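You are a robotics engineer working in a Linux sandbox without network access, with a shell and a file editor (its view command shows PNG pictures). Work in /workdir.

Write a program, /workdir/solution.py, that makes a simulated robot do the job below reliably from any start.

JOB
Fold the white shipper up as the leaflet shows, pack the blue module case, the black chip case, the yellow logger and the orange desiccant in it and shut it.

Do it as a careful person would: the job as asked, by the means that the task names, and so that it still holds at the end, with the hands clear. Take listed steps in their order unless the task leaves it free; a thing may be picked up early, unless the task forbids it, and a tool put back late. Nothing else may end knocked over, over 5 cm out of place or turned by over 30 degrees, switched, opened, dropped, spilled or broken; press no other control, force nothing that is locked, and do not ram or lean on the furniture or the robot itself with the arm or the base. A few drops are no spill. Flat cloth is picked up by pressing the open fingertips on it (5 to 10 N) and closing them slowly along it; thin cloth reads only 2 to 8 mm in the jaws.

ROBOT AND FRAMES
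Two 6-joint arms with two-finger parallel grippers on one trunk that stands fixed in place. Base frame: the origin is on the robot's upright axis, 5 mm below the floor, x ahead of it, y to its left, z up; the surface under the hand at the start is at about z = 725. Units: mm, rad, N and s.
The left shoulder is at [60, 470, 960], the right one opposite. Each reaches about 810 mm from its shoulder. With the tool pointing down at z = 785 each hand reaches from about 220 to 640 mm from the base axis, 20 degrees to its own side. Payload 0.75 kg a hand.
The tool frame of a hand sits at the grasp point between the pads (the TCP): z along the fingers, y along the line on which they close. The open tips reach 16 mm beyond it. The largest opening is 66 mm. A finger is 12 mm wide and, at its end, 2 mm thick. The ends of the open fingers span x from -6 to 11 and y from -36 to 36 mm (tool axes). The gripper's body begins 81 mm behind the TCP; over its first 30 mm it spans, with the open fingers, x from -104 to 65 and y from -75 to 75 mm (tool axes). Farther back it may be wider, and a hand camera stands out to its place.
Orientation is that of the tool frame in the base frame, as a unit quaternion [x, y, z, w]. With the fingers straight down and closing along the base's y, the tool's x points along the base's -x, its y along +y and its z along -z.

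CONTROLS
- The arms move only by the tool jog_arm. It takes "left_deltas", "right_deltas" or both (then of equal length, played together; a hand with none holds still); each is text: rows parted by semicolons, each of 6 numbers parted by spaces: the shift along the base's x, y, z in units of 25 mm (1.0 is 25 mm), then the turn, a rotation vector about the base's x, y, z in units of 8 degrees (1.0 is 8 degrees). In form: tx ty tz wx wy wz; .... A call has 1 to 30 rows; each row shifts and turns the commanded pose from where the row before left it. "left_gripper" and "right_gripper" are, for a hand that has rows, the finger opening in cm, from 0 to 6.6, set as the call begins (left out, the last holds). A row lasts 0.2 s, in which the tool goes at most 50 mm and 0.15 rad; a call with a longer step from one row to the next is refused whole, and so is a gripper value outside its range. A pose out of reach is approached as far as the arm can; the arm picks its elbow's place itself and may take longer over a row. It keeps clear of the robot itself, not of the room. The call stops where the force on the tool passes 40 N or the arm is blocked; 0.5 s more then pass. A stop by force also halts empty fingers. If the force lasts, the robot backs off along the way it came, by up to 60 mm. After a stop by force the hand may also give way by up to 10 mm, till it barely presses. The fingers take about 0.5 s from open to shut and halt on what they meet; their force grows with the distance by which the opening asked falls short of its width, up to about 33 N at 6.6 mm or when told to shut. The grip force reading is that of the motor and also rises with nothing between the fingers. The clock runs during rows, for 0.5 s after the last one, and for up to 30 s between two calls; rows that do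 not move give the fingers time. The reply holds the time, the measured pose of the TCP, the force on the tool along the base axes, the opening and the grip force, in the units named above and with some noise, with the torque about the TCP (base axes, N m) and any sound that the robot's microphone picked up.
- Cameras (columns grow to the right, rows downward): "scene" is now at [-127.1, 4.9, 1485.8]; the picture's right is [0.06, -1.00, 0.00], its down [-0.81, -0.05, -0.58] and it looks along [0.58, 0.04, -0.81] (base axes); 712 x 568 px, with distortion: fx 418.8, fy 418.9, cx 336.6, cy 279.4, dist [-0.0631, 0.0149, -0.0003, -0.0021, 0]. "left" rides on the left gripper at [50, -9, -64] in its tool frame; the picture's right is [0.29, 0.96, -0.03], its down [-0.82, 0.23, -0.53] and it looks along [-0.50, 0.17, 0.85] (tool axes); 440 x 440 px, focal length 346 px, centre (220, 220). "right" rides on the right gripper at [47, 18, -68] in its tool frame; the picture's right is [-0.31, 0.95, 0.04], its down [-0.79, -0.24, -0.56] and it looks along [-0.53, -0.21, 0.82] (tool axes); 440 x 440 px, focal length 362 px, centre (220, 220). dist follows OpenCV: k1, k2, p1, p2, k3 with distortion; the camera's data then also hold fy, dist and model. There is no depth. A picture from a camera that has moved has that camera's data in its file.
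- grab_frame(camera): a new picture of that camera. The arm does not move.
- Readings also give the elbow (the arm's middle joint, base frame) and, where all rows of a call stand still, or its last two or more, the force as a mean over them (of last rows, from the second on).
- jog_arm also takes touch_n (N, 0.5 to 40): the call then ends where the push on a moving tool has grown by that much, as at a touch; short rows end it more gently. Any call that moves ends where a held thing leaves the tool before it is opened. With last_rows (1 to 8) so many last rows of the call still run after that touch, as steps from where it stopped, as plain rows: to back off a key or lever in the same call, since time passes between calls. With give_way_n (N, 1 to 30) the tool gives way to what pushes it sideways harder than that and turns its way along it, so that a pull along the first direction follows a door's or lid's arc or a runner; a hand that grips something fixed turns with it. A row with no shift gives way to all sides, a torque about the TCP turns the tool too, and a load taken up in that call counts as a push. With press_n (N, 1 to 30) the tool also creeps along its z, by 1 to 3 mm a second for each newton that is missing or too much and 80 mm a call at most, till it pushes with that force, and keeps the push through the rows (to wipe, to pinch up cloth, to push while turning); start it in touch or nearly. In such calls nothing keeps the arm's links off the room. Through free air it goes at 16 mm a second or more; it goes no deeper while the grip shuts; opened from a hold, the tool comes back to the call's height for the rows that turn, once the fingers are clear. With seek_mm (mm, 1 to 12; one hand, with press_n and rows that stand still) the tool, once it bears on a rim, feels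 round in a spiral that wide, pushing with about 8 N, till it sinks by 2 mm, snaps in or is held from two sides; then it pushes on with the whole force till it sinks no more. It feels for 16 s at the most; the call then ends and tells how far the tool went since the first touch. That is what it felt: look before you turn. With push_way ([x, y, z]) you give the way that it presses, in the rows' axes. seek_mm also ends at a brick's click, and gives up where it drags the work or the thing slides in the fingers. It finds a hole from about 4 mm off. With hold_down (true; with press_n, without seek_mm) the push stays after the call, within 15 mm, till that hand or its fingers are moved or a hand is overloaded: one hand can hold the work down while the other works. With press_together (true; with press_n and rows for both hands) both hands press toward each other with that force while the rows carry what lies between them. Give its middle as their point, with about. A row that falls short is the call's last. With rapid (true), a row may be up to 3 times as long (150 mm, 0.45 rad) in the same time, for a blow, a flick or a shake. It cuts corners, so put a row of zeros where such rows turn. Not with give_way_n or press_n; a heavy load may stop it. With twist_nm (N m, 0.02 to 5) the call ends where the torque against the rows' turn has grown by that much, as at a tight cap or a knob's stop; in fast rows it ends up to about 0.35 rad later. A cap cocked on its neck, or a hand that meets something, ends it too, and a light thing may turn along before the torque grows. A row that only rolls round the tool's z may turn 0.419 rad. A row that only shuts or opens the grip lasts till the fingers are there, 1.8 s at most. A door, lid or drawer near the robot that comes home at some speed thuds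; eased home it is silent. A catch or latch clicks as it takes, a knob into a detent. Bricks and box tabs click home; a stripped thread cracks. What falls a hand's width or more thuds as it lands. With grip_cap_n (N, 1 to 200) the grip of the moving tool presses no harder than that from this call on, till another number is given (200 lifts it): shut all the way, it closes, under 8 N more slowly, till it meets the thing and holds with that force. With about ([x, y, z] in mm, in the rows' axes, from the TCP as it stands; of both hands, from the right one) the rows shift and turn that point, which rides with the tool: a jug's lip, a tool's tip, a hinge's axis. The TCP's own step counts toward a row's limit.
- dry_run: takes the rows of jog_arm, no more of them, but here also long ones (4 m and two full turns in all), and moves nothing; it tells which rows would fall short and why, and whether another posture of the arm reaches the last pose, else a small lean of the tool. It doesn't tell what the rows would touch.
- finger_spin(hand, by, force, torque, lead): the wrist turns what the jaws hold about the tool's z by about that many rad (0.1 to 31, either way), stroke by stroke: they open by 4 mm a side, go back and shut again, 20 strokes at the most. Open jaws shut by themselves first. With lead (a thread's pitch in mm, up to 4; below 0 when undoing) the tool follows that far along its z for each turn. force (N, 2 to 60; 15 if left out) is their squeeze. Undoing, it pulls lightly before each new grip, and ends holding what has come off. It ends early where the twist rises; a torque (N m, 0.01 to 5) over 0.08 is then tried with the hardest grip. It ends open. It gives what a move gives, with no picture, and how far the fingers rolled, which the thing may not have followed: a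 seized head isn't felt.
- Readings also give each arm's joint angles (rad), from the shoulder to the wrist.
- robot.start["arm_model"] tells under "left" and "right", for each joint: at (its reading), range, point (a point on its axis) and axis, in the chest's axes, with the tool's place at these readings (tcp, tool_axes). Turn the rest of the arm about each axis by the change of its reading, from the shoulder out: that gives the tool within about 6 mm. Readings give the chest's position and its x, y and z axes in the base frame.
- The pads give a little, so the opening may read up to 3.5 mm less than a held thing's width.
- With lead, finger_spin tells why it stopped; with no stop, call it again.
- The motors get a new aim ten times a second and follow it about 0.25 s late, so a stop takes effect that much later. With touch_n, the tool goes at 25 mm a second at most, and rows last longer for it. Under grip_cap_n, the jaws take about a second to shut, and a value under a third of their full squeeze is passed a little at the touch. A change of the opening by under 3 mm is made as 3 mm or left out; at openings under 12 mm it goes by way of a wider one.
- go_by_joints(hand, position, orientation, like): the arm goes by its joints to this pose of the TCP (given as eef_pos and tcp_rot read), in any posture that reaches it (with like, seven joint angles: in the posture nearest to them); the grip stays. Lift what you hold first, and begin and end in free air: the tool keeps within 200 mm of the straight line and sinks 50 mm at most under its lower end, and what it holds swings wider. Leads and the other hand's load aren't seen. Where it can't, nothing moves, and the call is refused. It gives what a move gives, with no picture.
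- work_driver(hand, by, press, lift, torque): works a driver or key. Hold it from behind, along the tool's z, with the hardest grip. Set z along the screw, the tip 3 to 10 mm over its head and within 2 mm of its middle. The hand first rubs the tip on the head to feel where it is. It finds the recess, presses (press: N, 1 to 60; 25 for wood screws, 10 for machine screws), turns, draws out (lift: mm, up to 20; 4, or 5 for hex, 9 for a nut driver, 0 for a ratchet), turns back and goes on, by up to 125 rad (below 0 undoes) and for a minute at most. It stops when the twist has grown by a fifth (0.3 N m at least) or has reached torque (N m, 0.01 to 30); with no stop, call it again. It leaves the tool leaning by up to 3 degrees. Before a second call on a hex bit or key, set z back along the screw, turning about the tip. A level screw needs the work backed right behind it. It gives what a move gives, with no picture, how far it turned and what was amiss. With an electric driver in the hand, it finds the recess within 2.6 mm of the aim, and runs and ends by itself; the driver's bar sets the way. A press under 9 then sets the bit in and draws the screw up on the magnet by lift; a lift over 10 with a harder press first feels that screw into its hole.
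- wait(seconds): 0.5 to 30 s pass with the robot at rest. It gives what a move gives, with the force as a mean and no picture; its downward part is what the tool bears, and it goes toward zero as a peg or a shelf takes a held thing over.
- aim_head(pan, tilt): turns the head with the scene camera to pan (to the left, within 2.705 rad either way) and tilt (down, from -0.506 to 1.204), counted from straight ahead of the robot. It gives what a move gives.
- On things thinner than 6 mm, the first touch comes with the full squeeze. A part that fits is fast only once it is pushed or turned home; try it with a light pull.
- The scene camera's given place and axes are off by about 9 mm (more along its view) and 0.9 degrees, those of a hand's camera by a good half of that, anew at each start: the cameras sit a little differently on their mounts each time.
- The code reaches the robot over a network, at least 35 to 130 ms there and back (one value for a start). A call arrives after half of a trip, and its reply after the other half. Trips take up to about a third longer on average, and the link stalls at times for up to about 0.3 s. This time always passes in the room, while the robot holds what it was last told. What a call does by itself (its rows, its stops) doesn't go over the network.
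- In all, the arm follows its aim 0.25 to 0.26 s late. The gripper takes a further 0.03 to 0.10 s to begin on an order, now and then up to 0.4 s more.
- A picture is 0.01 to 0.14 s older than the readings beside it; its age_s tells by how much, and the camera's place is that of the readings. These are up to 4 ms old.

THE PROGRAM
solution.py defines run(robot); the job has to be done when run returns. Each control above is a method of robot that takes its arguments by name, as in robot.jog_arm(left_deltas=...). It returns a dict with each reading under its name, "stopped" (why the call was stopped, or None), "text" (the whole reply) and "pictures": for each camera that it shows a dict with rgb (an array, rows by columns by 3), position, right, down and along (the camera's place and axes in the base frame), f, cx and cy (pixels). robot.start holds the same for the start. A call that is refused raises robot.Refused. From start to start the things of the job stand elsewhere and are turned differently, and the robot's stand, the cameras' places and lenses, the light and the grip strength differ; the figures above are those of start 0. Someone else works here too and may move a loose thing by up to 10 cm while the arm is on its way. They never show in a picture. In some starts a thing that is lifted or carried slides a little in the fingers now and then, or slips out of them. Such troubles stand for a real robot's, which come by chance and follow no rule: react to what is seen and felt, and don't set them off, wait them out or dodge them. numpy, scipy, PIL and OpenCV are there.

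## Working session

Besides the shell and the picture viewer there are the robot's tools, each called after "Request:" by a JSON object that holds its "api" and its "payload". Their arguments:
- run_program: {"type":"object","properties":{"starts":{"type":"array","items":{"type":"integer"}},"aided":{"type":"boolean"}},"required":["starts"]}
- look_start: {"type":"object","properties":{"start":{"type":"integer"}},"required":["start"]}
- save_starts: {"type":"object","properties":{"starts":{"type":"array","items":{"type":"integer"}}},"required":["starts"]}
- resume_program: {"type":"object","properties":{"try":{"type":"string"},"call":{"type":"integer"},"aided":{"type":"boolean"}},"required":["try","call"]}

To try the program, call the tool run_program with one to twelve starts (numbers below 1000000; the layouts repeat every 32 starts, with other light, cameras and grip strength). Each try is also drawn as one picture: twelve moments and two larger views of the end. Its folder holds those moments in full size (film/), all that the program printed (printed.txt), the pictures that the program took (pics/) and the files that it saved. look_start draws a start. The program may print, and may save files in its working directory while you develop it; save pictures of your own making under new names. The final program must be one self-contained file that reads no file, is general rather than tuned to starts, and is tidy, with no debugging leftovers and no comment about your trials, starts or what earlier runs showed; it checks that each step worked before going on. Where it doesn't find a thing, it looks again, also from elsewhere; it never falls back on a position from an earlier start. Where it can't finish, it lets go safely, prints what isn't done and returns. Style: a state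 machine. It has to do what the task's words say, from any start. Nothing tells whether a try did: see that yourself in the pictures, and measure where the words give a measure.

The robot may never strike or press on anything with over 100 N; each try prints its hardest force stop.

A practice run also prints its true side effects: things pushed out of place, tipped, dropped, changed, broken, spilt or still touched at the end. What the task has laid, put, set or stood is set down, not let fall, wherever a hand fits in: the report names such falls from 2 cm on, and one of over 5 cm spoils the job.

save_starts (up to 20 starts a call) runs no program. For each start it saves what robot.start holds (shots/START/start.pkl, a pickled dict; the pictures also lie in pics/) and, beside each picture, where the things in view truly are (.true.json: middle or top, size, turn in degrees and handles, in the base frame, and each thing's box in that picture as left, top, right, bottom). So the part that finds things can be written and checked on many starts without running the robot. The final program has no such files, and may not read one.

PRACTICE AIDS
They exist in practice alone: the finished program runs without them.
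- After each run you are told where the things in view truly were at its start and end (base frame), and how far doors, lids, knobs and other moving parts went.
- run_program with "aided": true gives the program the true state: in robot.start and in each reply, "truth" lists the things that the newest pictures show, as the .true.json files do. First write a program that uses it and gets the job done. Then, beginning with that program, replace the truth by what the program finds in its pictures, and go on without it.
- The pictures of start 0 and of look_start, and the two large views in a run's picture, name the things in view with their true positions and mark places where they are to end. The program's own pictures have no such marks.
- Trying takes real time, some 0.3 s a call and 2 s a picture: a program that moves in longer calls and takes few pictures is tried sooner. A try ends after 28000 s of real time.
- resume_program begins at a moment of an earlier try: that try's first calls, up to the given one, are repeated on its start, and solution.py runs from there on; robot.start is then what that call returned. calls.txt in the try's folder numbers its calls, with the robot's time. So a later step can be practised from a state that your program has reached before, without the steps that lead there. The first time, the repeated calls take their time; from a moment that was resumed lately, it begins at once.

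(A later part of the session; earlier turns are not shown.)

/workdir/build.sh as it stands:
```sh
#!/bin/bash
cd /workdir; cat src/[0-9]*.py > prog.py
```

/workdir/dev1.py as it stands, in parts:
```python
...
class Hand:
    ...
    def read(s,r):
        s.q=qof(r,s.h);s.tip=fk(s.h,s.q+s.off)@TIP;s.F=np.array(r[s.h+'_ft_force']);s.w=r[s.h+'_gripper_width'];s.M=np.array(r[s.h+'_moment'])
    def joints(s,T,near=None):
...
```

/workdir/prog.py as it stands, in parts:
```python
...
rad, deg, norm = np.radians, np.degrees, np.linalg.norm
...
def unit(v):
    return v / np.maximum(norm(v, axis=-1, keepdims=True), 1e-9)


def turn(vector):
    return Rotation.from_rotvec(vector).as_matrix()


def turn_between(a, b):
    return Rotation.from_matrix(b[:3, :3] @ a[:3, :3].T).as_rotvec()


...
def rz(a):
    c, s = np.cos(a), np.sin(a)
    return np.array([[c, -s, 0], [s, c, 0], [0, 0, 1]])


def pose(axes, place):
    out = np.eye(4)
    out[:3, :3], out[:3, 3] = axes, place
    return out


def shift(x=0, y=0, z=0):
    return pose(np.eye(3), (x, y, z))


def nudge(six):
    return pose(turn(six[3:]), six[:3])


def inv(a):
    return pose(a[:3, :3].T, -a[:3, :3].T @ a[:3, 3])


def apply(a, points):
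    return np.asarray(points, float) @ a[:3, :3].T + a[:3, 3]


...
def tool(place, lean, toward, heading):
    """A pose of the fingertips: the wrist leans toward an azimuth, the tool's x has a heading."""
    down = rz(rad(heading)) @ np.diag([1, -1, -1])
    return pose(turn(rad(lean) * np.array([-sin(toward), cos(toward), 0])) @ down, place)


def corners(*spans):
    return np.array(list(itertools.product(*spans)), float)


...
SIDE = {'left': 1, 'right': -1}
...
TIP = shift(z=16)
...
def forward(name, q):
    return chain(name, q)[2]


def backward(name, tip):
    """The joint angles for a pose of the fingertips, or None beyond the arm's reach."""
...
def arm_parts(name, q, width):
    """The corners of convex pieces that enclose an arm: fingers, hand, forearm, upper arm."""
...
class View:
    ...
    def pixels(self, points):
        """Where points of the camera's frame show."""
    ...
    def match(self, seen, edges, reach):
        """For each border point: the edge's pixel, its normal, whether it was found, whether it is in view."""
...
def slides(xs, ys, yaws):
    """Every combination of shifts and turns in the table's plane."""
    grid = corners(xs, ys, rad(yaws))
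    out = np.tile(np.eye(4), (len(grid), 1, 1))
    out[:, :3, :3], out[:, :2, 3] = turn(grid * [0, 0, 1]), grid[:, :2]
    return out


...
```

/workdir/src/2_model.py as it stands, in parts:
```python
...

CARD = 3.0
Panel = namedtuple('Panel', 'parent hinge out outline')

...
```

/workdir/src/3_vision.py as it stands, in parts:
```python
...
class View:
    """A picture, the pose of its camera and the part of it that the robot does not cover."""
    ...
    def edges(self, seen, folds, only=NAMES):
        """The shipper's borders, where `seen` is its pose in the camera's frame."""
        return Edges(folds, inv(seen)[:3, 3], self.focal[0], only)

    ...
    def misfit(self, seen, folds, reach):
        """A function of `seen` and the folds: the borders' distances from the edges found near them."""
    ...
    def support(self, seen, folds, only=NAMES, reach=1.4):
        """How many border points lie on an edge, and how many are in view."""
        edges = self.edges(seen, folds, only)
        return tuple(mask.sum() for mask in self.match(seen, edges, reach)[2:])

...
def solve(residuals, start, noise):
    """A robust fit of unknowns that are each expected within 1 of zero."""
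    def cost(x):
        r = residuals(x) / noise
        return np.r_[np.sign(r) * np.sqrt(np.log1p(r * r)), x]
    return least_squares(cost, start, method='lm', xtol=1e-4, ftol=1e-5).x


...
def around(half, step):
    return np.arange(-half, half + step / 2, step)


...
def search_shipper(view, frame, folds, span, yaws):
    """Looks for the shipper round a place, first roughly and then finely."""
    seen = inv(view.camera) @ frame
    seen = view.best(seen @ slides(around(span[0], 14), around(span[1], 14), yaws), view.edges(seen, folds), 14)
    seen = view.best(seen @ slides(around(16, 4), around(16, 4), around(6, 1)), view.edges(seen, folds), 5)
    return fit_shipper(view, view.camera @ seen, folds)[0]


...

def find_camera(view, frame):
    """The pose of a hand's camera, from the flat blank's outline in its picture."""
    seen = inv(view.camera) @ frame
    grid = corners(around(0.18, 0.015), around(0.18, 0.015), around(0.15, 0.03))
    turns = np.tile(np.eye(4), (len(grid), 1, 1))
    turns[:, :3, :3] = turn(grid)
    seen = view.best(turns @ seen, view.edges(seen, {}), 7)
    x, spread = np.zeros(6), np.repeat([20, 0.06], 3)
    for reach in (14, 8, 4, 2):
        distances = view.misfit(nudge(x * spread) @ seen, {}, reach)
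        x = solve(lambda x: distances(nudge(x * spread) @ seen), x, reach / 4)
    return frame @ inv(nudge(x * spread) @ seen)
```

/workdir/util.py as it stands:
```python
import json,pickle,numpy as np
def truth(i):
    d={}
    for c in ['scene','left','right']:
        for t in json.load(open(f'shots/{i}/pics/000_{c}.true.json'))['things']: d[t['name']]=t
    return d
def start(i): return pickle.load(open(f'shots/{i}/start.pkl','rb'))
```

View /workdir/start0/pics/000_scene.png

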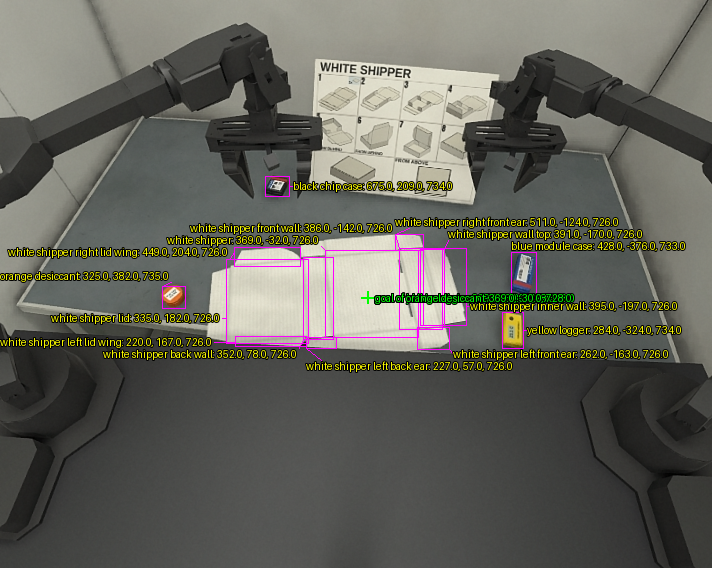

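```bash
cd /workdir && cat runs/005_start7/solution.py; cat dev0.py | head -60; python3 -c "
import util,json
r=util.start(7);print({k:(v if k!='rgb' else v.shape) for k,v in r['pictures']['scene'].items()});print({k:(v if k!='rgb' else v.shape) for k,v in r['pictures']['left'].items()})
t=util.truth(7)
for k in ['white shipper','white shipper lid','blue module case','orange desiccant']: print(t[k])
print(list(t))"
```

```text
import sys; sys.path.insert(0,'/workdir')
from dev0 import *
def run(robot):
    g=Rig(robot)
    t=[t for t in robot.start['truth'] if t['name']=='white shipper'][0]
    B=pose(rz(D(t['yaw'])),t['centre'])
    park={h:pose(frame([0,0,-1],[-1,0,0]),[330,-SIGN[h]*520,1000]) for h in SIGN}
    g.go(**park);g.pic('scene')
    rng=np.random.default_rng(1)
    for h in SIGN:
        C=inv(Tof(robot.start,h))@camT(robot.start['pictures'][h])
        k=0
        while k<14:
            tgt=app(B,[rng.uniform(-60,60),rng.uniform(-100,220),0])
            d=tgt-SHOULDER[h];az=np.arctan2(d[1],d[0])
            R=rz(az+rng.uniform(-.9,.9))@ry(np.pi-rng.uniform(-.3,.8))@rz(rng.uniform(-2.2,2.2))
            al=R@C[:3,:3]@unit([0,-.2,1])
            if al[2]>-.55: continue
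            pc=tgt-al*rng.uniform(260,400)
            T=pose(R,pc-R@C[:3,3])
            if T[2,3]<820 or T[0,3]<270 or (T[:3,3]-200*T[:3,2])[0]<240 or not all(ok(h,interp(g.cmd[h],T,u),.1) and ik(h,interp(g.cmd[h],T,u))[4]>.4 for u in np.linspace(0,1,30)): continue
            g.go(**{h:T});g.pic(h);k+=1
        g.go(**{h:interp(g.cmd[h],park[h],0)@pose(rz(-SIGN[h]*ik(h,g.cmd[h])[5]),[0,0,0])})
        g.go(**{h:park[h]})
    # look at the left gripper
    C=inv(Tof(robot.start,'right'))@camT(robot.start['pictures']['right'])
    Rl=frame([0,0,-1],[0,1,0])
    Tl=pose(Rl,[380,120,860])
    Tc=pose(frame([0,1,0],[-1,0,0]),[380,-130,930])
    g.go(left=Tl,right=Tc@inv(C),left_gripper=6.6)
    for a,w in ((0,6.6),(0,0),(90,0),(180,0),(180,6.6)):
        T=Tl@pose(rz(-D(a)*.93),[0,0,0]) if a==180 else Tl@pose(rz(-D(a)),[0,0,0])
        g.go(left=T,left_gripper=w);g.go(left=T);g.pic('right','grip')
    g.save()
from kin import *
import pickle
class Rig:
    def __init__(s,robot):
        s.robot=robot;s.r=robot.start;s.cmd={h:Tof(s.r,h) for h in SIGN};s.log=[]
    def go(s,step=40,**to):
        kw={k:to.pop(k) for k in list(to) if k not in SIGN}
        n=1
        for h,T in to.items():
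            n=max(n,np.linalg.norm(T[:3,3]-s.cmd[h][:3,3])/step,np.linalg.norm(vr(T[:3,:3]@s.cmd[h][:3,:3].T))/.13)
        n=int(np.ceil(n)); ts=list(np.arange(1,n+1)/n)
        ts=ts[:-1]+[1-.5/n,1-.15/n,1,1]
        P={h:[interp(s.cmd[h],T,t) for t in ts] for h,T in to.items()}
        for i in range(0,len(ts),30):
            a={}
            for h in P:
                rows=[]
                for T in P[h][i:i+30]:
                    rows.append(' '.join('%.5f'%v for v in np.r_[(T[:3,3]-s.cmd[h][:3,3])/25,np.degrees(vr(T[:3,:3]@s.cmd[h][:3,:3].T))/8]));s.cmd[h]=T
                a[h+'_deltas']='; '.join(rows)
            s.r=s.robot.jog_arm(**a,**kw)
            s.log.append(dict(kind='move',path={h:P[h][i:i+30] for h in P},r={k:v for k,v in s.r.items() if k!='truth'}))
            if s.r['stopped'] or 'short' in s.r['text']: print('STOP',s.r['stopped'],[l for l in s.r['text'].split('\n') if 'short' in l])
        return s.r
    def pic(s,c,tag=''):
        g=s.robot.grab_frame(camera=c);s.log.append(dict(kind='pic',cam=c,tag=tag,pic=g['pictures'][c],truth=g.get('truth'),r={k:v for k,v in s.r.items() if k not in('truth','pictures')}));return g
    def save(s): pickle.dump(s.log,open('log.pkl','wb'))
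{'position': array([-124.4,   -2.1, 1489. ]), 'right': array([-0.026 , -0.9997,  0.    ]), 'down': array([-0.791 ,  0.0206, -0.6115]), 'along': array([ 0.6113, -0.0159, -0.7912]), 'f': 415.3, 'cx': 358.7, 'cy': 301.0, 'fy': 415.2, 'dist': array([-1.185e-01,  2.530e-02,  1.000e-04,  1.800e-03,  0.000e+00]), 'model': 'radial', 'age_s': 0.096, 'rgb': (568, 712, 3)}
{'position': array([ 338.1,  151.4, 1046. ]), 'right': array([-0.2393,  0.9708,  0.0175]), 'down': array([0.8041, 0.1881, 0.564 ]), 'along': array([ 0.5442,  0.149 , -0.8256]), 'f': 317.8, 'cx': 220.0, 'cy': 220.0, 'age_s': 0.067, 'rgb': (440, 440, 3)}
{'name': 'white shipper', 'centre': [443.0, -56.0, 717.0], 'size': [203.0, 173.0, 3.0], 'yaw': 11.0, 'tilt': 0, 'foot_top_z': [715.0, 718.0], 'box': [228, 0, 440, 195]}
{'name': 'white shipper lid', 'centre': [403.0, 157.0, 717.0], 'moves': 'turns', 'axis': [0.98, 0.18, 0.0], 'pivot': [418.0, 77.0, 717.0], 'now': 0.0, 'shut_open': [90.0, 0.0]}
{'name': 'blue module case', 'centre': [545.0, -388.0, 723.0], 'size': [97.0, 37.0, 16.0], 'yaw': -109.0, 'tilt': 0, 'foot_top_z': [715.0, 731.0]}
{'name': 'orange desiccant', 'centre': [458.0, 402.0, 724.0], 'size': [48.0, 48.0, 18.0], 'yaw': -28.0, 'tilt': 0, 'foot_top_z': [715.0, 733.0]}
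['white shipper', 'blue module case', 'white shipper inside', 'black chip case', 'yellow logger', 'orange desiccant', 'white shipper left front ear', 'white shipper front wall', 'white shipper wall top', 'white shipper inner wall', 'white shipper left side', 'white shipper lid', 'white shipper lid flap', 'white shipper left lid wing', 'white shipper back wall', 'white shipper right lid wing']
```

```bash
cd /workdir && python3 - <<'E'
import re
s=open('src/3_vision.py').read()
i=s.index('def find_camera')
s=s[:i]+'''def settle(view, seen, spread, reaches):
    """Refines the flat blank's pose in a camera's frame in all six directions."""
    x, spread = np.zeros(6), np.repeat(spread, 3)
    for reach in reaches:
        distances = view.misfit(nudge(x * spread) @ seen, {}, reach)
        x = solve(lambda x: distances(nudge(x * spread) @ seen), x, reach / 4)
    return nudge(x * spread) @ seen


def find_blank(view):
    """The flat blank's frame, from a picture of the whole table, or None."""
    first = search_shipper(view, shift(410, 0, TABLE), {}, (170, 280), np.arange(0, 360, 6))
    second = search_shipper(view, first @ pose(rz(np.pi), [0, 146, 0]), {}, (28, 56), around(6, 6))
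    found, shown = np.transpose([view.support(settle(view, inv(view.camera) @ frame, (10, 0.015), (5, 3, 2)), {})
                                 for frame in (first, second)])
    best = found.argmax()
    if found[best] < max(100, 0.6 * shown[best]):
        return None
    frame = (first, second)[best]
    return frame @ np.diag([np.sign(frame[0, 0]), 1, 1, 1])


def find_camera(view, frame):
    """The pose of a hand's camera, from the flat blank's outline in its picture, or None."""
    seen = inv(view.camera) @ frame
    grid = corners(around(0.18, 0.015), around(0.18, 0.015), around(0.15, 0.03))
    turns = np.tile(np.eye(4), (len(grid), 1, 1))
    turns[:, :3, :3] = turn(grid)
    seen = settle(view, view.best(turns @ seen, view.edges(seen, {}), 7), (20, 0.06), (14, 8, 4, 2))
    found, shown = view.support(seen, {})
    return frame @ inv(seen) if found > max(50, 0.6 * shown) else None


Sight = namedtuple('Sight', 'name q mount view camera')
Errors = namedtuple('Errors', 'joints mounts head frame')


def calibrate(scene, sights, frame):
    """The errors of joints and cameras, and the blank's frame, that best explain its outline in all pictures.

    Also gives the share of the hands' pictures that agree with them.
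    """
    spread = np.r_[[0.05] * 12, np.tile(np.repeat([3, 0.006], 3), 2), 5, 5, 8, [0.01] * 3, 20, 20, 10, 0.03]

    def errors(x):
        joints, mounts, head, blank = np.split(x * spread, [12, 24, 30])
        return Errors(dict(zip(SIDE, joints.reshape(2, 6))), dict(zip(SIDE, map(nudge, mounts.reshape(2, 6)))),
                      nudge(head), frame @ pose(rz(blank[3]), blank[:3]))

    def seen(x):
        e = errors(x)
        cameras = [forward(s.name, s.q + e.joints[s.name]) @ s.mount @ e.mounts[s.name] for s in sights]
        return [inv(camera) @ e.frame for camera in cameras + [scene.camera @ e.head]]

    def gaps(x):
        steps = [a @ inv(b) for a, b in zip(seen(x), alone)]
        return np.concatenate([np.r_[step[:3, 3] / 3, turn_between(np.eye(3), step) / 0.01] for step in steps])

    views = [s.view for s in sights] + [scene]
    alone = [inv(s.camera) @ frame for s in sights] + [settle(scene, inv(scene.camera) @ frame, (10, 0.015), (5, 3, 2))]
    x = least_squares(lambda x: np.r_[gaps(x), x], 0 * spread, loss='soft_l1', ftol=1e-3).x
    for reach in (8, 4, 2):
        misfits = [view.misfit(s, {}, reach) for view, s in zip(views, seen(x))]
        x = solve(lambda x: np.concatenate([f(s) for f, s in zip(misfits, seen(x))]), x, reach / 3)
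    supports = [view.support(s, {}, reach=2.5) for view, s in zip(views, seen(x))]
    return errors(x), np.mean([found > 0.6 * shown for found, shown in supports])

'''
open('src/3_vision.py','w').write(s)
s=open('src/2_model.py').read()
s=s.replace("CARD = 3.0\n","TABLE, CARD = 722.0, 3.0\n")
open('src/2_model.py','w').write(s)
E
./build.sh; cat > t2.py <<'E'
from prog import *
import util,time,pickle
np.set_printoptions(precision=2,suppress=True,linewidth=170)
camT=lambda p:pose(Rotation.from_matrix(np.c_[p['right'],p['down'],p['along']]).as_matrix(),p['position'])
qof=lambda r,h:np.delete(r[h+'_joint angles'],2)
Tof=lambda r,h:pose(Rotation.from_quat(r[h+'_tcp_rot']).as_matrix(),r[h+'_eef_pos'])@TIP
o=[]
for i in range(32):
    r=util.start(i);p=r['pictures']['scene'];t=util.truth(i)['white shipper'];t0=time.time()
    v=View(p,camT(p),sum([arm_parts(h,qof(r,h),66) for h in SIDE],[]),15)
    B=find_blank(v)
    o.append((i,None if B is None else (round(norm(B[:2,3]-t['centre'][:2])),round((deg(np.arctan2(-B[0,1],B[1,1]))-t['yaw']+180)%360-180))))
print(o)
L=[l for l in pickle.load(open('runs/005_start7/log.pkl','rb')) if l['kind']=='pic' and not l['tag']]
l=L[0];sc=View(l['pic'],camT(l['pic']),sum([arm_parts(h,qof(l['r'],h),66) for h in SIDE],[]),15);B=find_blank(sc)
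S=[];t0=time.time()
for l in L[1:]:
    h=l['cam'];T=Tof(l['r'],h);q=backward(h,T);v=View(l['pic'],camT(l['pic']),arm_parts(h,q,66)[:2],3)
    c=find_camera(v,B)
    if c is None: print('none');continue
    S.append(Sight(h,q,inv(T)@v.camera,v,c))
print(time.time()-t0,[np.std([s.mount[:3,3] for s in S if s.name==h],0) for h in SIDE])
for sub in (S,S[::2],S[1::2],S[::3]):
    t0=time.time();e,k=calibrate(sc,sub,B)
    print(len(sub),k,round(time.time()-t0,1),deg(e.joints['left']),deg(e.joints['right']),e.frame[:3,3],e.head[:3,3],e.mounts['left'][:3,3])
E
python3 t2.py
```

```text
[(0, (24, 0)), (1, (31, 1)), (2, (8, 0)), (3, (27, -1)), (4, (6, 0)), (5, (6, -1)), (6, (28, 0)), (7, (6, 0)), (8, (20, -1)), (9, (21, 0)), (10, (7, 1)), (11, (19, 0)), (12, (9, 0)), (13, (1, 1)), (14, (13, 1)), (15, (13, 1)), (16, (12, -1)), (17, (13, 0)), (18, (20, -1)), (19, (9, 0)), (20, (9, 0)), (21, (13, 1)), (22, (15, -1)), (23, (16, 0)), (24, (22, 0)), (25, (14, -1)), (26, (16, -1)), (27, (21, 0)), (28, (8, 0)), (29, (9, 1)), (30, (25, 0)), (31, (3, 0))]
2.602222442626953 [array([0.16, 0.18, 0.19]), array([0.17, 0.16, 0.12])]
28 1.0 2.2 [-2.83 -0.31 -0.21  6.71  1.01 -0.15] [ 0.08  0.13 -0.15  0.15 -0.8  -3.37] [444.89 -54.75 717.23] [ 5.3  -1.31 10.46] [ 0.52  2.62 -0.43]
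14 1.0 1.1 [-2.79 -0.35 -0.25  6.59  0.92 -0.19] [-0.06  0.05 -0.08  0.13 -0.83 -3.32] [446.02 -55.6  717.42] [ 4.83 -2.47 11.17] [0.83 3.03 0.92]
14 1.0 1.2 [-2.92 -0.53 -0.07  6.75  1.1  -0.18] [ 0.11  0.01 -0.14  0.22 -0.75 -3.37] [444.66 -53.96 717.85] [ 4.62 -1.53  9.84] [ 0.16  2.4  -0.46]
10 1.0 0.9 [-2.92 -0.31 -0.27  6.67  0.98 -0.02] [ 0.    0.19 -0.32  0.13 -0.74 -3.54] [446.48 -54.61 717.48] [ 5.74 -2.57 11.27] [-0.35  2.96  0.17]
```

```bash
cd /workdir && cat > t3.py <<'E'
import prog
from prog import *
import util,time,pickle,inspect
np.set_printoptions(precision=2,suppress=True,linewidth=170)
camT=lambda p:pose(Rotation.from_matrix(np.c_[p['right'],p['down'],p['along']]).as_matrix(),p['position'])
qof=lambda r,h:np.delete(r[h+'_joint angles'],2)
Tof=lambda r,h:pose(Rotation.from_quat(r[h+'_tcp_rot']).as_matrix(),r[h+'_eef_pos'])@TIP
OFF7={'left':rad([-2.62,-0.31,-0.28,6.76,1.01,0.04]),'right':rad([-0.06,-0.08,0.1,0.21,-0.91,-3.04])}
B7=pose(rz(rad(10.7)),[443,-56,715.5])
L=[l for l in pickle.load(open('runs/005_start7/log.pkl','rb')) if l['kind']=='pic' and not l['tag']]
for dc in (0,.5):
    l=L[0];sc=View(l['pic'],camT(l['pic']),sum([arm_parts(h,qof(l['r'],h),66) for h in SIDE],[]),15);sc.centre+=dc;B=find_blank(sc)
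    S=[]
    for l in L[1:]:
        h=l['cam'];T=Tof(l['r'],h);q=backward(h,T);v=View(l['pic'],camT(l['pic']),arm_parts(h,q,66)[:2],3);v.centre+=dc
        S.append(Sight(h,q,inv(T)@v.camera,v,find_camera(v,B)))
    for bias in (0,1):
        src=inspect.getsource(prog.calibrate)
        if bias: src=src.replace("20, 20, 10, 0.03]","20, 20, 10, 0.03,1,1,1]").replace("[f(s) for f, s in zip(misfits, seen(x))]","[f(s)+x[k] for f, s,k in zip(misfits, seen(x),[34+(s.name=='right') for s in sights]+[36])]")
        src=src.replace("    supports =","    print('   bias',x[34:],'med',np.median(np.abs(np.concatenate([f(s) for f, s in zip(misfits, seen(x))]))).round(4))\n    supports =")
        exec(src)
        for sub in (S,S[::2],S[1::2]):
            e,k=calibrate(sc,sub,B);o=[]
            for h in SIDE:
                for T in (tool([0,0,10],0,0,180),tool([0,0,10],40,90*SIDE[h],90*SIDE[h])):
                    q=backward(h,B7@T)-OFF7[h];o.append((inv(e.frame)@forward(h,q+e.joints[h]))[:3,3]-T[:3,3])
            print(dc,bias,len(sub),e.frame[:3,3],*o)
E
python3 t3.py
```

```text
   bias [] med 0.1751Traceback (most recent call last):
  File "/workdir/t3.py", line 26, in <module>
    q=backward(h,B7@T)-OFF7[h];o.append((inv(e.frame)@forward(h,q+e.joints[h]))[:3,3]-T[:3,3])
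      ~~~~~~~~~~~~~~~~^~~~~~~~
TypeError: unsupported operand type(s) for -: 'NoneType' and 'float'
```

```bash
cd /workdir && sed -i 's/tool(\[0,0,10\],0,0,180)/tool([0,60*SIDE[h]+60,10],15,180,180)/' t3.py && python3 t3.py
```

```text
   bias [] med 0.1751
0 0 28 [444.89 -54.75 717.23] [ 0.35  0.6  -1.99] [-0.05  0.58 -2.18] [-2.5   0.35 -2.58] [-2.71  0.56 -2.57]
   bias [] med 0.1498
0 0 14 [446.02 -55.6  717.42] [-0.77  0.84 -1.56] [-0.86  1.15 -1.79] [-2.59  0.19 -2.34] [-2.82  0.31 -2.42]
   bias [] med 0.1564
0 0 14 [444.66 -53.96 717.85] [ 0.82  0.47 -1.23] [ 0.55  0.11 -1.2 ] [-2.48 -0.02 -2.12] [-2.49  0.28 -1.92]
   bias [-0.02  0.05  0.06] med 0.1756
0 1 28 [444.91 -54.72 717.29] [ 0.36  0.58 -2.05] [-0.03  0.56 -2.24] [-2.5   0.33 -2.59] [-2.71  0.55 -2.57]
   bias [-0.07  0.09  0.08] med 0.1631
0 1 14 [446.   -55.49 717.25] [-0.79  0.81 -1.54] [-0.84  1.15 -1.81] [-2.6   0.08 -2.16] [-2.81  0.18 -2.23]
   bias [0.03 0.08 0.06] med 0.1417
0 1 14 [444.62 -53.95 717.86] [ 0.83  0.46 -1.22] [ 0.56  0.08 -1.19] [-2.41 -0.01 -2.13] [-2.44  0.31 -1.93]
   bias [] med 0.1762
0.5 0 28 [445.02 -54.85 717.3 ] [ 0.29  0.61 -1.95] [-0.12  0.6  -2.12] [-2.46  0.37 -2.67] [-2.68  0.63 -2.64]
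   bias [] med 0.1622
0.5 0 14 [445.95 -55.74 717.62] [-0.77  0.81 -1.62] [-0.91  1.11 -1.82] [-2.47  0.2  -2.53] [-2.69  0.36 -2.58]
   bias [] med 0.1633
0.5 0 14 [444.77 -54.05 717.72] [ 0.77  0.53 -1.1 ] [ 0.5   0.18 -1.07] [-2.48 -0.01 -2.01] [-2.49  0.29 -1.82]
   bias [-0.02  0.02  0.07] med 0.1745
0.5 1 28 [445.04 -54.83 717.34] [ 0.29  0.61 -1.98] [-0.13  0.6  -2.14] [-2.46  0.38 -2.7 ] [-2.68  0.63 -2.67]
   bias [-0.11  0.06  0.07] med 0.145
0.5 1 14 [445.85 -55.6  717.66] [-0.7   0.75 -1.77] [-0.82  1.03 -2.  ] [-2.44  0.14 -2.47] [-2.65  0.31 -2.5 ]
   bias [0.07 0.1  0.05] med 0.1638
0.5 1 14 [444.77 -53.98 717.78] [ 0.81  0.51 -1.1 ] [ 0.55  0.12 -1.05] [-2.4  -0.06 -1.99] [-2.43  0.27 -1.79]
```

```bash
cd /workdir && grep -h "^hold\|^press " runs/0[2-5]*/out.txt | head -14; cat > t4.py <<'E'
from prog import *
import util
camT=lambda p:pose(Rotation.from_matrix(np.c_[p['right'],p['down'],p['along']]).as_matrix(),p['position'])
Tof=lambda r,h:pose(Rotation.from_quat(r[h+'_tcp_rot']).as_matrix(),r[h+'_eef_pos'])@TIP
ims=[]
for i,h in ((0,'left'),(0,'right'),(7,'left'),(7,'right'),(18,'left'),(21,'right')):
    r=util.start(i);p=r['pictures'][h];v=View(p,camT(p),[],0);a=np.ascontiguousarray(v.rgb[...,::-1])
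    for u in v.pixels(apply(inv(v.camera)@Tof(r,h),corners([-5,9],[-33,33],[0]))): cv2.circle(a,tuple(u.round().astype(int)),2,(0,0,255),-1)
    ims.append(a)
cv2.imwrite('v/a.png',np.vstack([np.hstack(ims[:3]),np.hstack(ims[3:])]))
E
python3 t4.py
```

```text
press r aim [-121.5  -55.     2.3] err [1.6 1.7 0.7] F [-3. -2. 25.] w 65.7
press r aim [-121.5  -55.     2.3] err [ 1.3  1.3 -0. ] F [-4. -2. 24.] w 65.7
press r aim [121.5 -55.    2.3] err [ 3.8 -1.5  0.5] F [ 1.  0. 22.] w 65.7
hold l aim [ 0.  20.   7.2] err [-0.2 -2.3  3.7] F [-1.  0. 28.] w 0.0
hold l aim [-10.   25.    7.2] err [ 0.  -3.   3.7] F [-1.  1. 23.] w 0.0
hold l aim [-10.   25.    7.2] err [-0.7 -2.4  2.9] F [-1.  2. 25.] w 0.0
hold l aim [ 0.  25.   9.8] err [-0.6 -1.1  1.3] F [-2.  3. 22.] w 0.0
hold r aim [  0.  -50.    8.5] err [-1.6  1.  -2. ] F [-2. -2. 18.] w 0.0
hold r aim [  0.  -50.    8.5] err [-0.6  1.  -1.5] F [-5. -3. 19.] w 0.0
press r aim [   0.  -161.     2.3] err [-0.7  2.2 -1.2] F [-2. -3. 24.] w 65.7
hold l aim [ 0.  35.   9.8] err [ 0.3 -1.3  0.8] F [ 1. -2. 21.] w 0.0
hold l aim [ 0.  25.   9.8] err [-0.5 -0.7  1. ] F [-4.  5. 23.] w 0.0
hold r aim [ -0.  -50.    8.5] err [-0.   2.7 -1.6] F [-3. -2. 17.] w 0.0
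press r aim [   0.  -161.     2.3] err [ 2.3  1.8 -1.1] F [-2. -1. 24.] w 65.8
```

View /workdir/v/a.png

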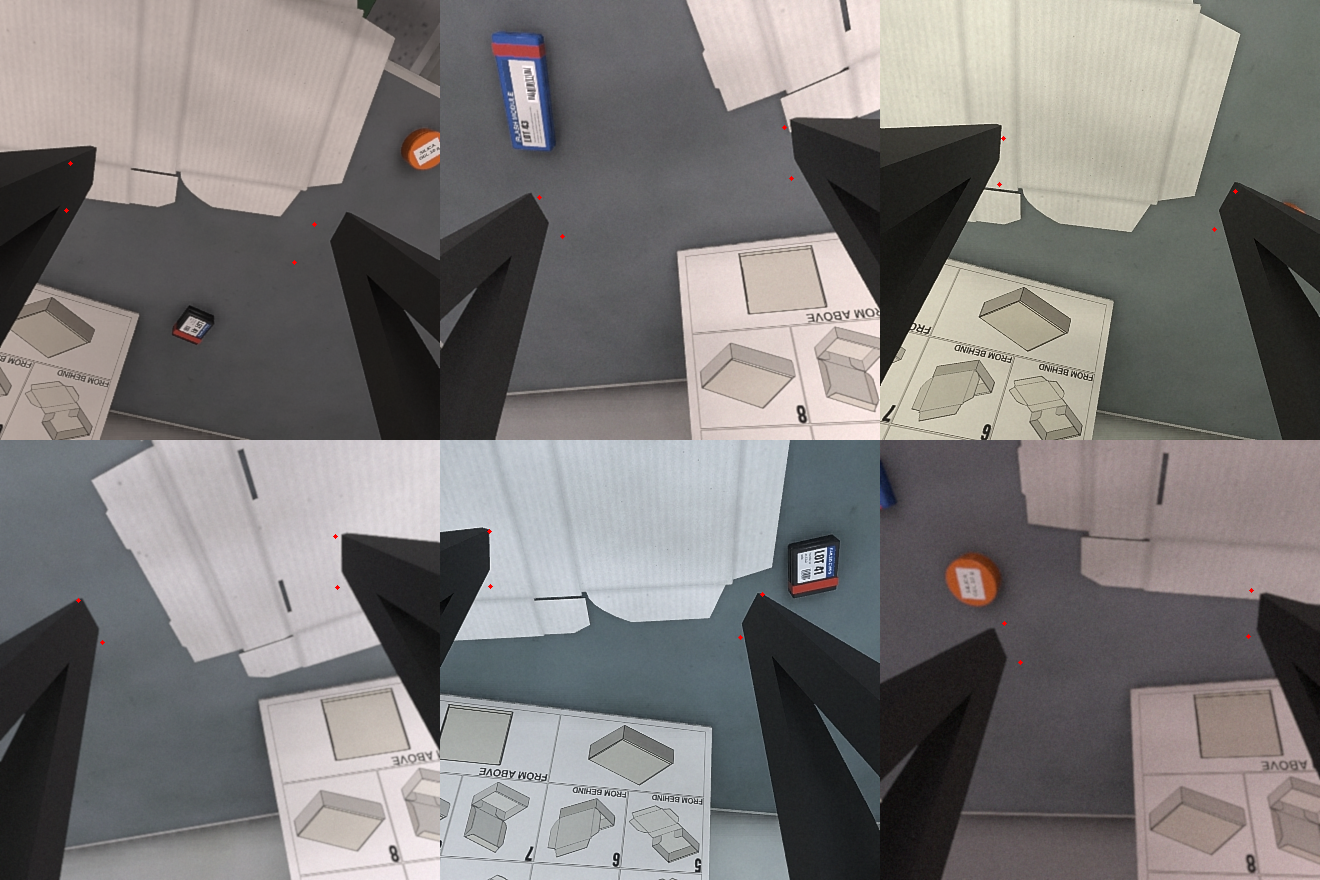

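```bash
cd /workdir && cat > t4.py <<'E'
from prog import *
import util
from types import SimpleNamespace as NS
from scipy.sparse import lil_matrix
np.set_printoptions(precision=2,suppress=True,linewidth=170)
camT=lambda p:pose(Rotation.from_matrix(np.c_[p['right'],p['down'],p['along']]).as_matrix(),p['position'])
Tof=lambda r,h:pose(Rotation.from_quat(r[h+'_tcp_rot']).as_matrix(),r[h+'_eef_pos'])@TIP
def fe(g,eye):
    segs=np.array([[[g[0],g[1],-25],[g[2],g[3],g[7]]],[[g[2],g[8],g[7]],[g[4],g[8],g[7]]],[[g[4],g[8],g[7]],[g[5],g[6],-20]]])
    P=[];A=[]
    for s in (1,-1):
        for a,b in segs*[1,s,1]:
            p=np.linspace(a,b,8)[1:-1];P+=[p];A+=[s*unit(np.cross(b-a,p-eye))]
    P=np.vstack(P);A=np.vstack(A)
    if A[8,1]<0: A=-A
    return NS(place=P,across=A,step=np.ones(len(P),bool),breadth=np.ones(len(P)))
g=np.array([13,45,9,35,-5,-13,34.5,0,33]);V=[]
for i in range(32):
  for h in SIDE:
    r=util.start(i);p=r['pictures'][h];v=View(p,camT(p),[],0);v.gray=np.minimum(v.gray,np.percentile(v.gray,45));s0=inv(v.camera)@Tof(r,h);E=fe(g,inv(s0)[:3,3])
    s=v.best(slides(around(12,1),around(12,1),[0])@s0,E,1.5);V.append(NS(v=v,s0=s0,x=np.r_[(s[:3,3]-s0[:3,3])/3,0,0,0],w=r[h+'_gripper_width']))
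sp=np.repeat([3,.006],3)
for reach in (12,6,3,2):
    for l in V:
        s=nudge(l.x*sp)@l.s0;l.m=l.v.match(s,fe(g,inv(s)[:3,3]),reach)
    def f(X):
        P=fe(X[:9],np.array([50,0,-80])).place
        return np.concatenate([np.r_[((l.v.pixels(apply(nudge(x*sp)@l.s0,P))-l.m[0])*l.m[1]).sum(1)*l.m[2]*3/reach*2,x] for l,x in zip(V,X[9:].reshape(-1,6))])
    S=lil_matrix((42*64,9+6*64));S[:,:9]=1
    for k in range(64): S[42*k:42*k+42,9+6*k:15+6*k]=1
    R=least_squares(f,np.r_[g,np.concatenate([l.x for l in V])],jac_sparsity=S,loss='soft_l1',max_nfev=40,x_scale='jac');g=R.x[:9]
    for l,x in zip(V,R.x[9:].reshape(-1,6)): l.x=x
    X=np.array([l.x*sp for l in V]);e=R.fun.reshape(64,42)[:,:36]*reach/6
    print(g,np.median(np.abs(e)).round(3),np.mean([l.m[2].mean() for l in V]).round(2),X.mean(0)[:3],X.std(0)[:3],deg(X.std(0)[3:]))
print(e.mean(0))
E
python3 t4.py
```

```text
[15.33 43.37 10.55 32.6   0.2  -6.57 34.27 -0.91 32.21] 0.285 0.84 [ 0.31  0.19 -0.28] [2.83 3.59 3.04] [0.06 0.05 0.42]
[15.4  42.51 10.72 32.24  0.74 -5.01 33.28 -2.05 31.82] 0.116 0.88 [ 0.33  0.12 -0.5 ] [2.83 3.57 3.95] [0.1  0.07 0.5 ]
[15.29 42.28 10.82 32.39  1.14 -4.64 33.03 -2.88 31.55] 0.095 0.89 [ 0.31  0.03 -0.6 ] [2.83 3.54 4.16] [0.22 0.13 0.51]
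[15.29 42.05 10.98 32.37  1.4  -4.14 32.78 -3.51 31.35] 0.07 0.89 [ 0.37 -0.01 -0.68] [2.74 3.57 4.28] [0.27 0.23 0.49]
[ 0.    0.01 -0.01 -0.   -0.04 -0.02 -0.04 -0.04 -0.03  0.04  0.09  0.09 -0.04  0.02 -0.03 -0.01  0.   -0.06  0.02  0.   -0.01  0.    0.04  0.03 -0.08 -0.07 -0.04 -0.02
  0.05  0.06  0.04  0.05  0.02  0.04  0.01  0.02]
```

```bash
cd /workdir && sed -i 's/g\[8\]/33/g; s/for reach in (12,6,3,2):/for reach in (12,6,3,2,2):/' t4.py && python3 t4.py | head -5
```

```text
[14.58 44.77  9.61 33.39 -0.98 -8.49 35.11  0.89 33.  ] 0.279 0.84 [ 0.31  0.14 -0.07] [2.88 3.65 3.1 ] [0.06 0.05 0.41]
[14.44 44.74  9.35 33.35 -1.05 -7.64 34.66  0.45 33.  ] 0.121 0.88 [ 0.29 -0.01 -0.07] [2.88 3.63 4.1 ] [0.11 0.07 0.47]
[14.16 45.04  9.14 33.79 -1.03 -7.74 34.7   0.11 33.  ] 0.09 0.89 [ 0.33 -0.17  0.07] [2.86 3.68 4.33] [0.23 0.16 0.5 ]
[14.01 45.28  9.07 34.02 -1.02 -7.75 34.71 -0.04 33.  ] 0.065 0.88 [ 0.41 -0.19  0.07] [2.73 3.73 4.46] [0.29 0.27 0.49]
[14.02 45.28  9.09 34.04 -1.02 -7.71 34.7  -0.08 33.  ] 0.057 0.89 [ 0.39 -0.23  0.06] [2.73 3.71 4.52] [0.3  0.26 0.49]
```

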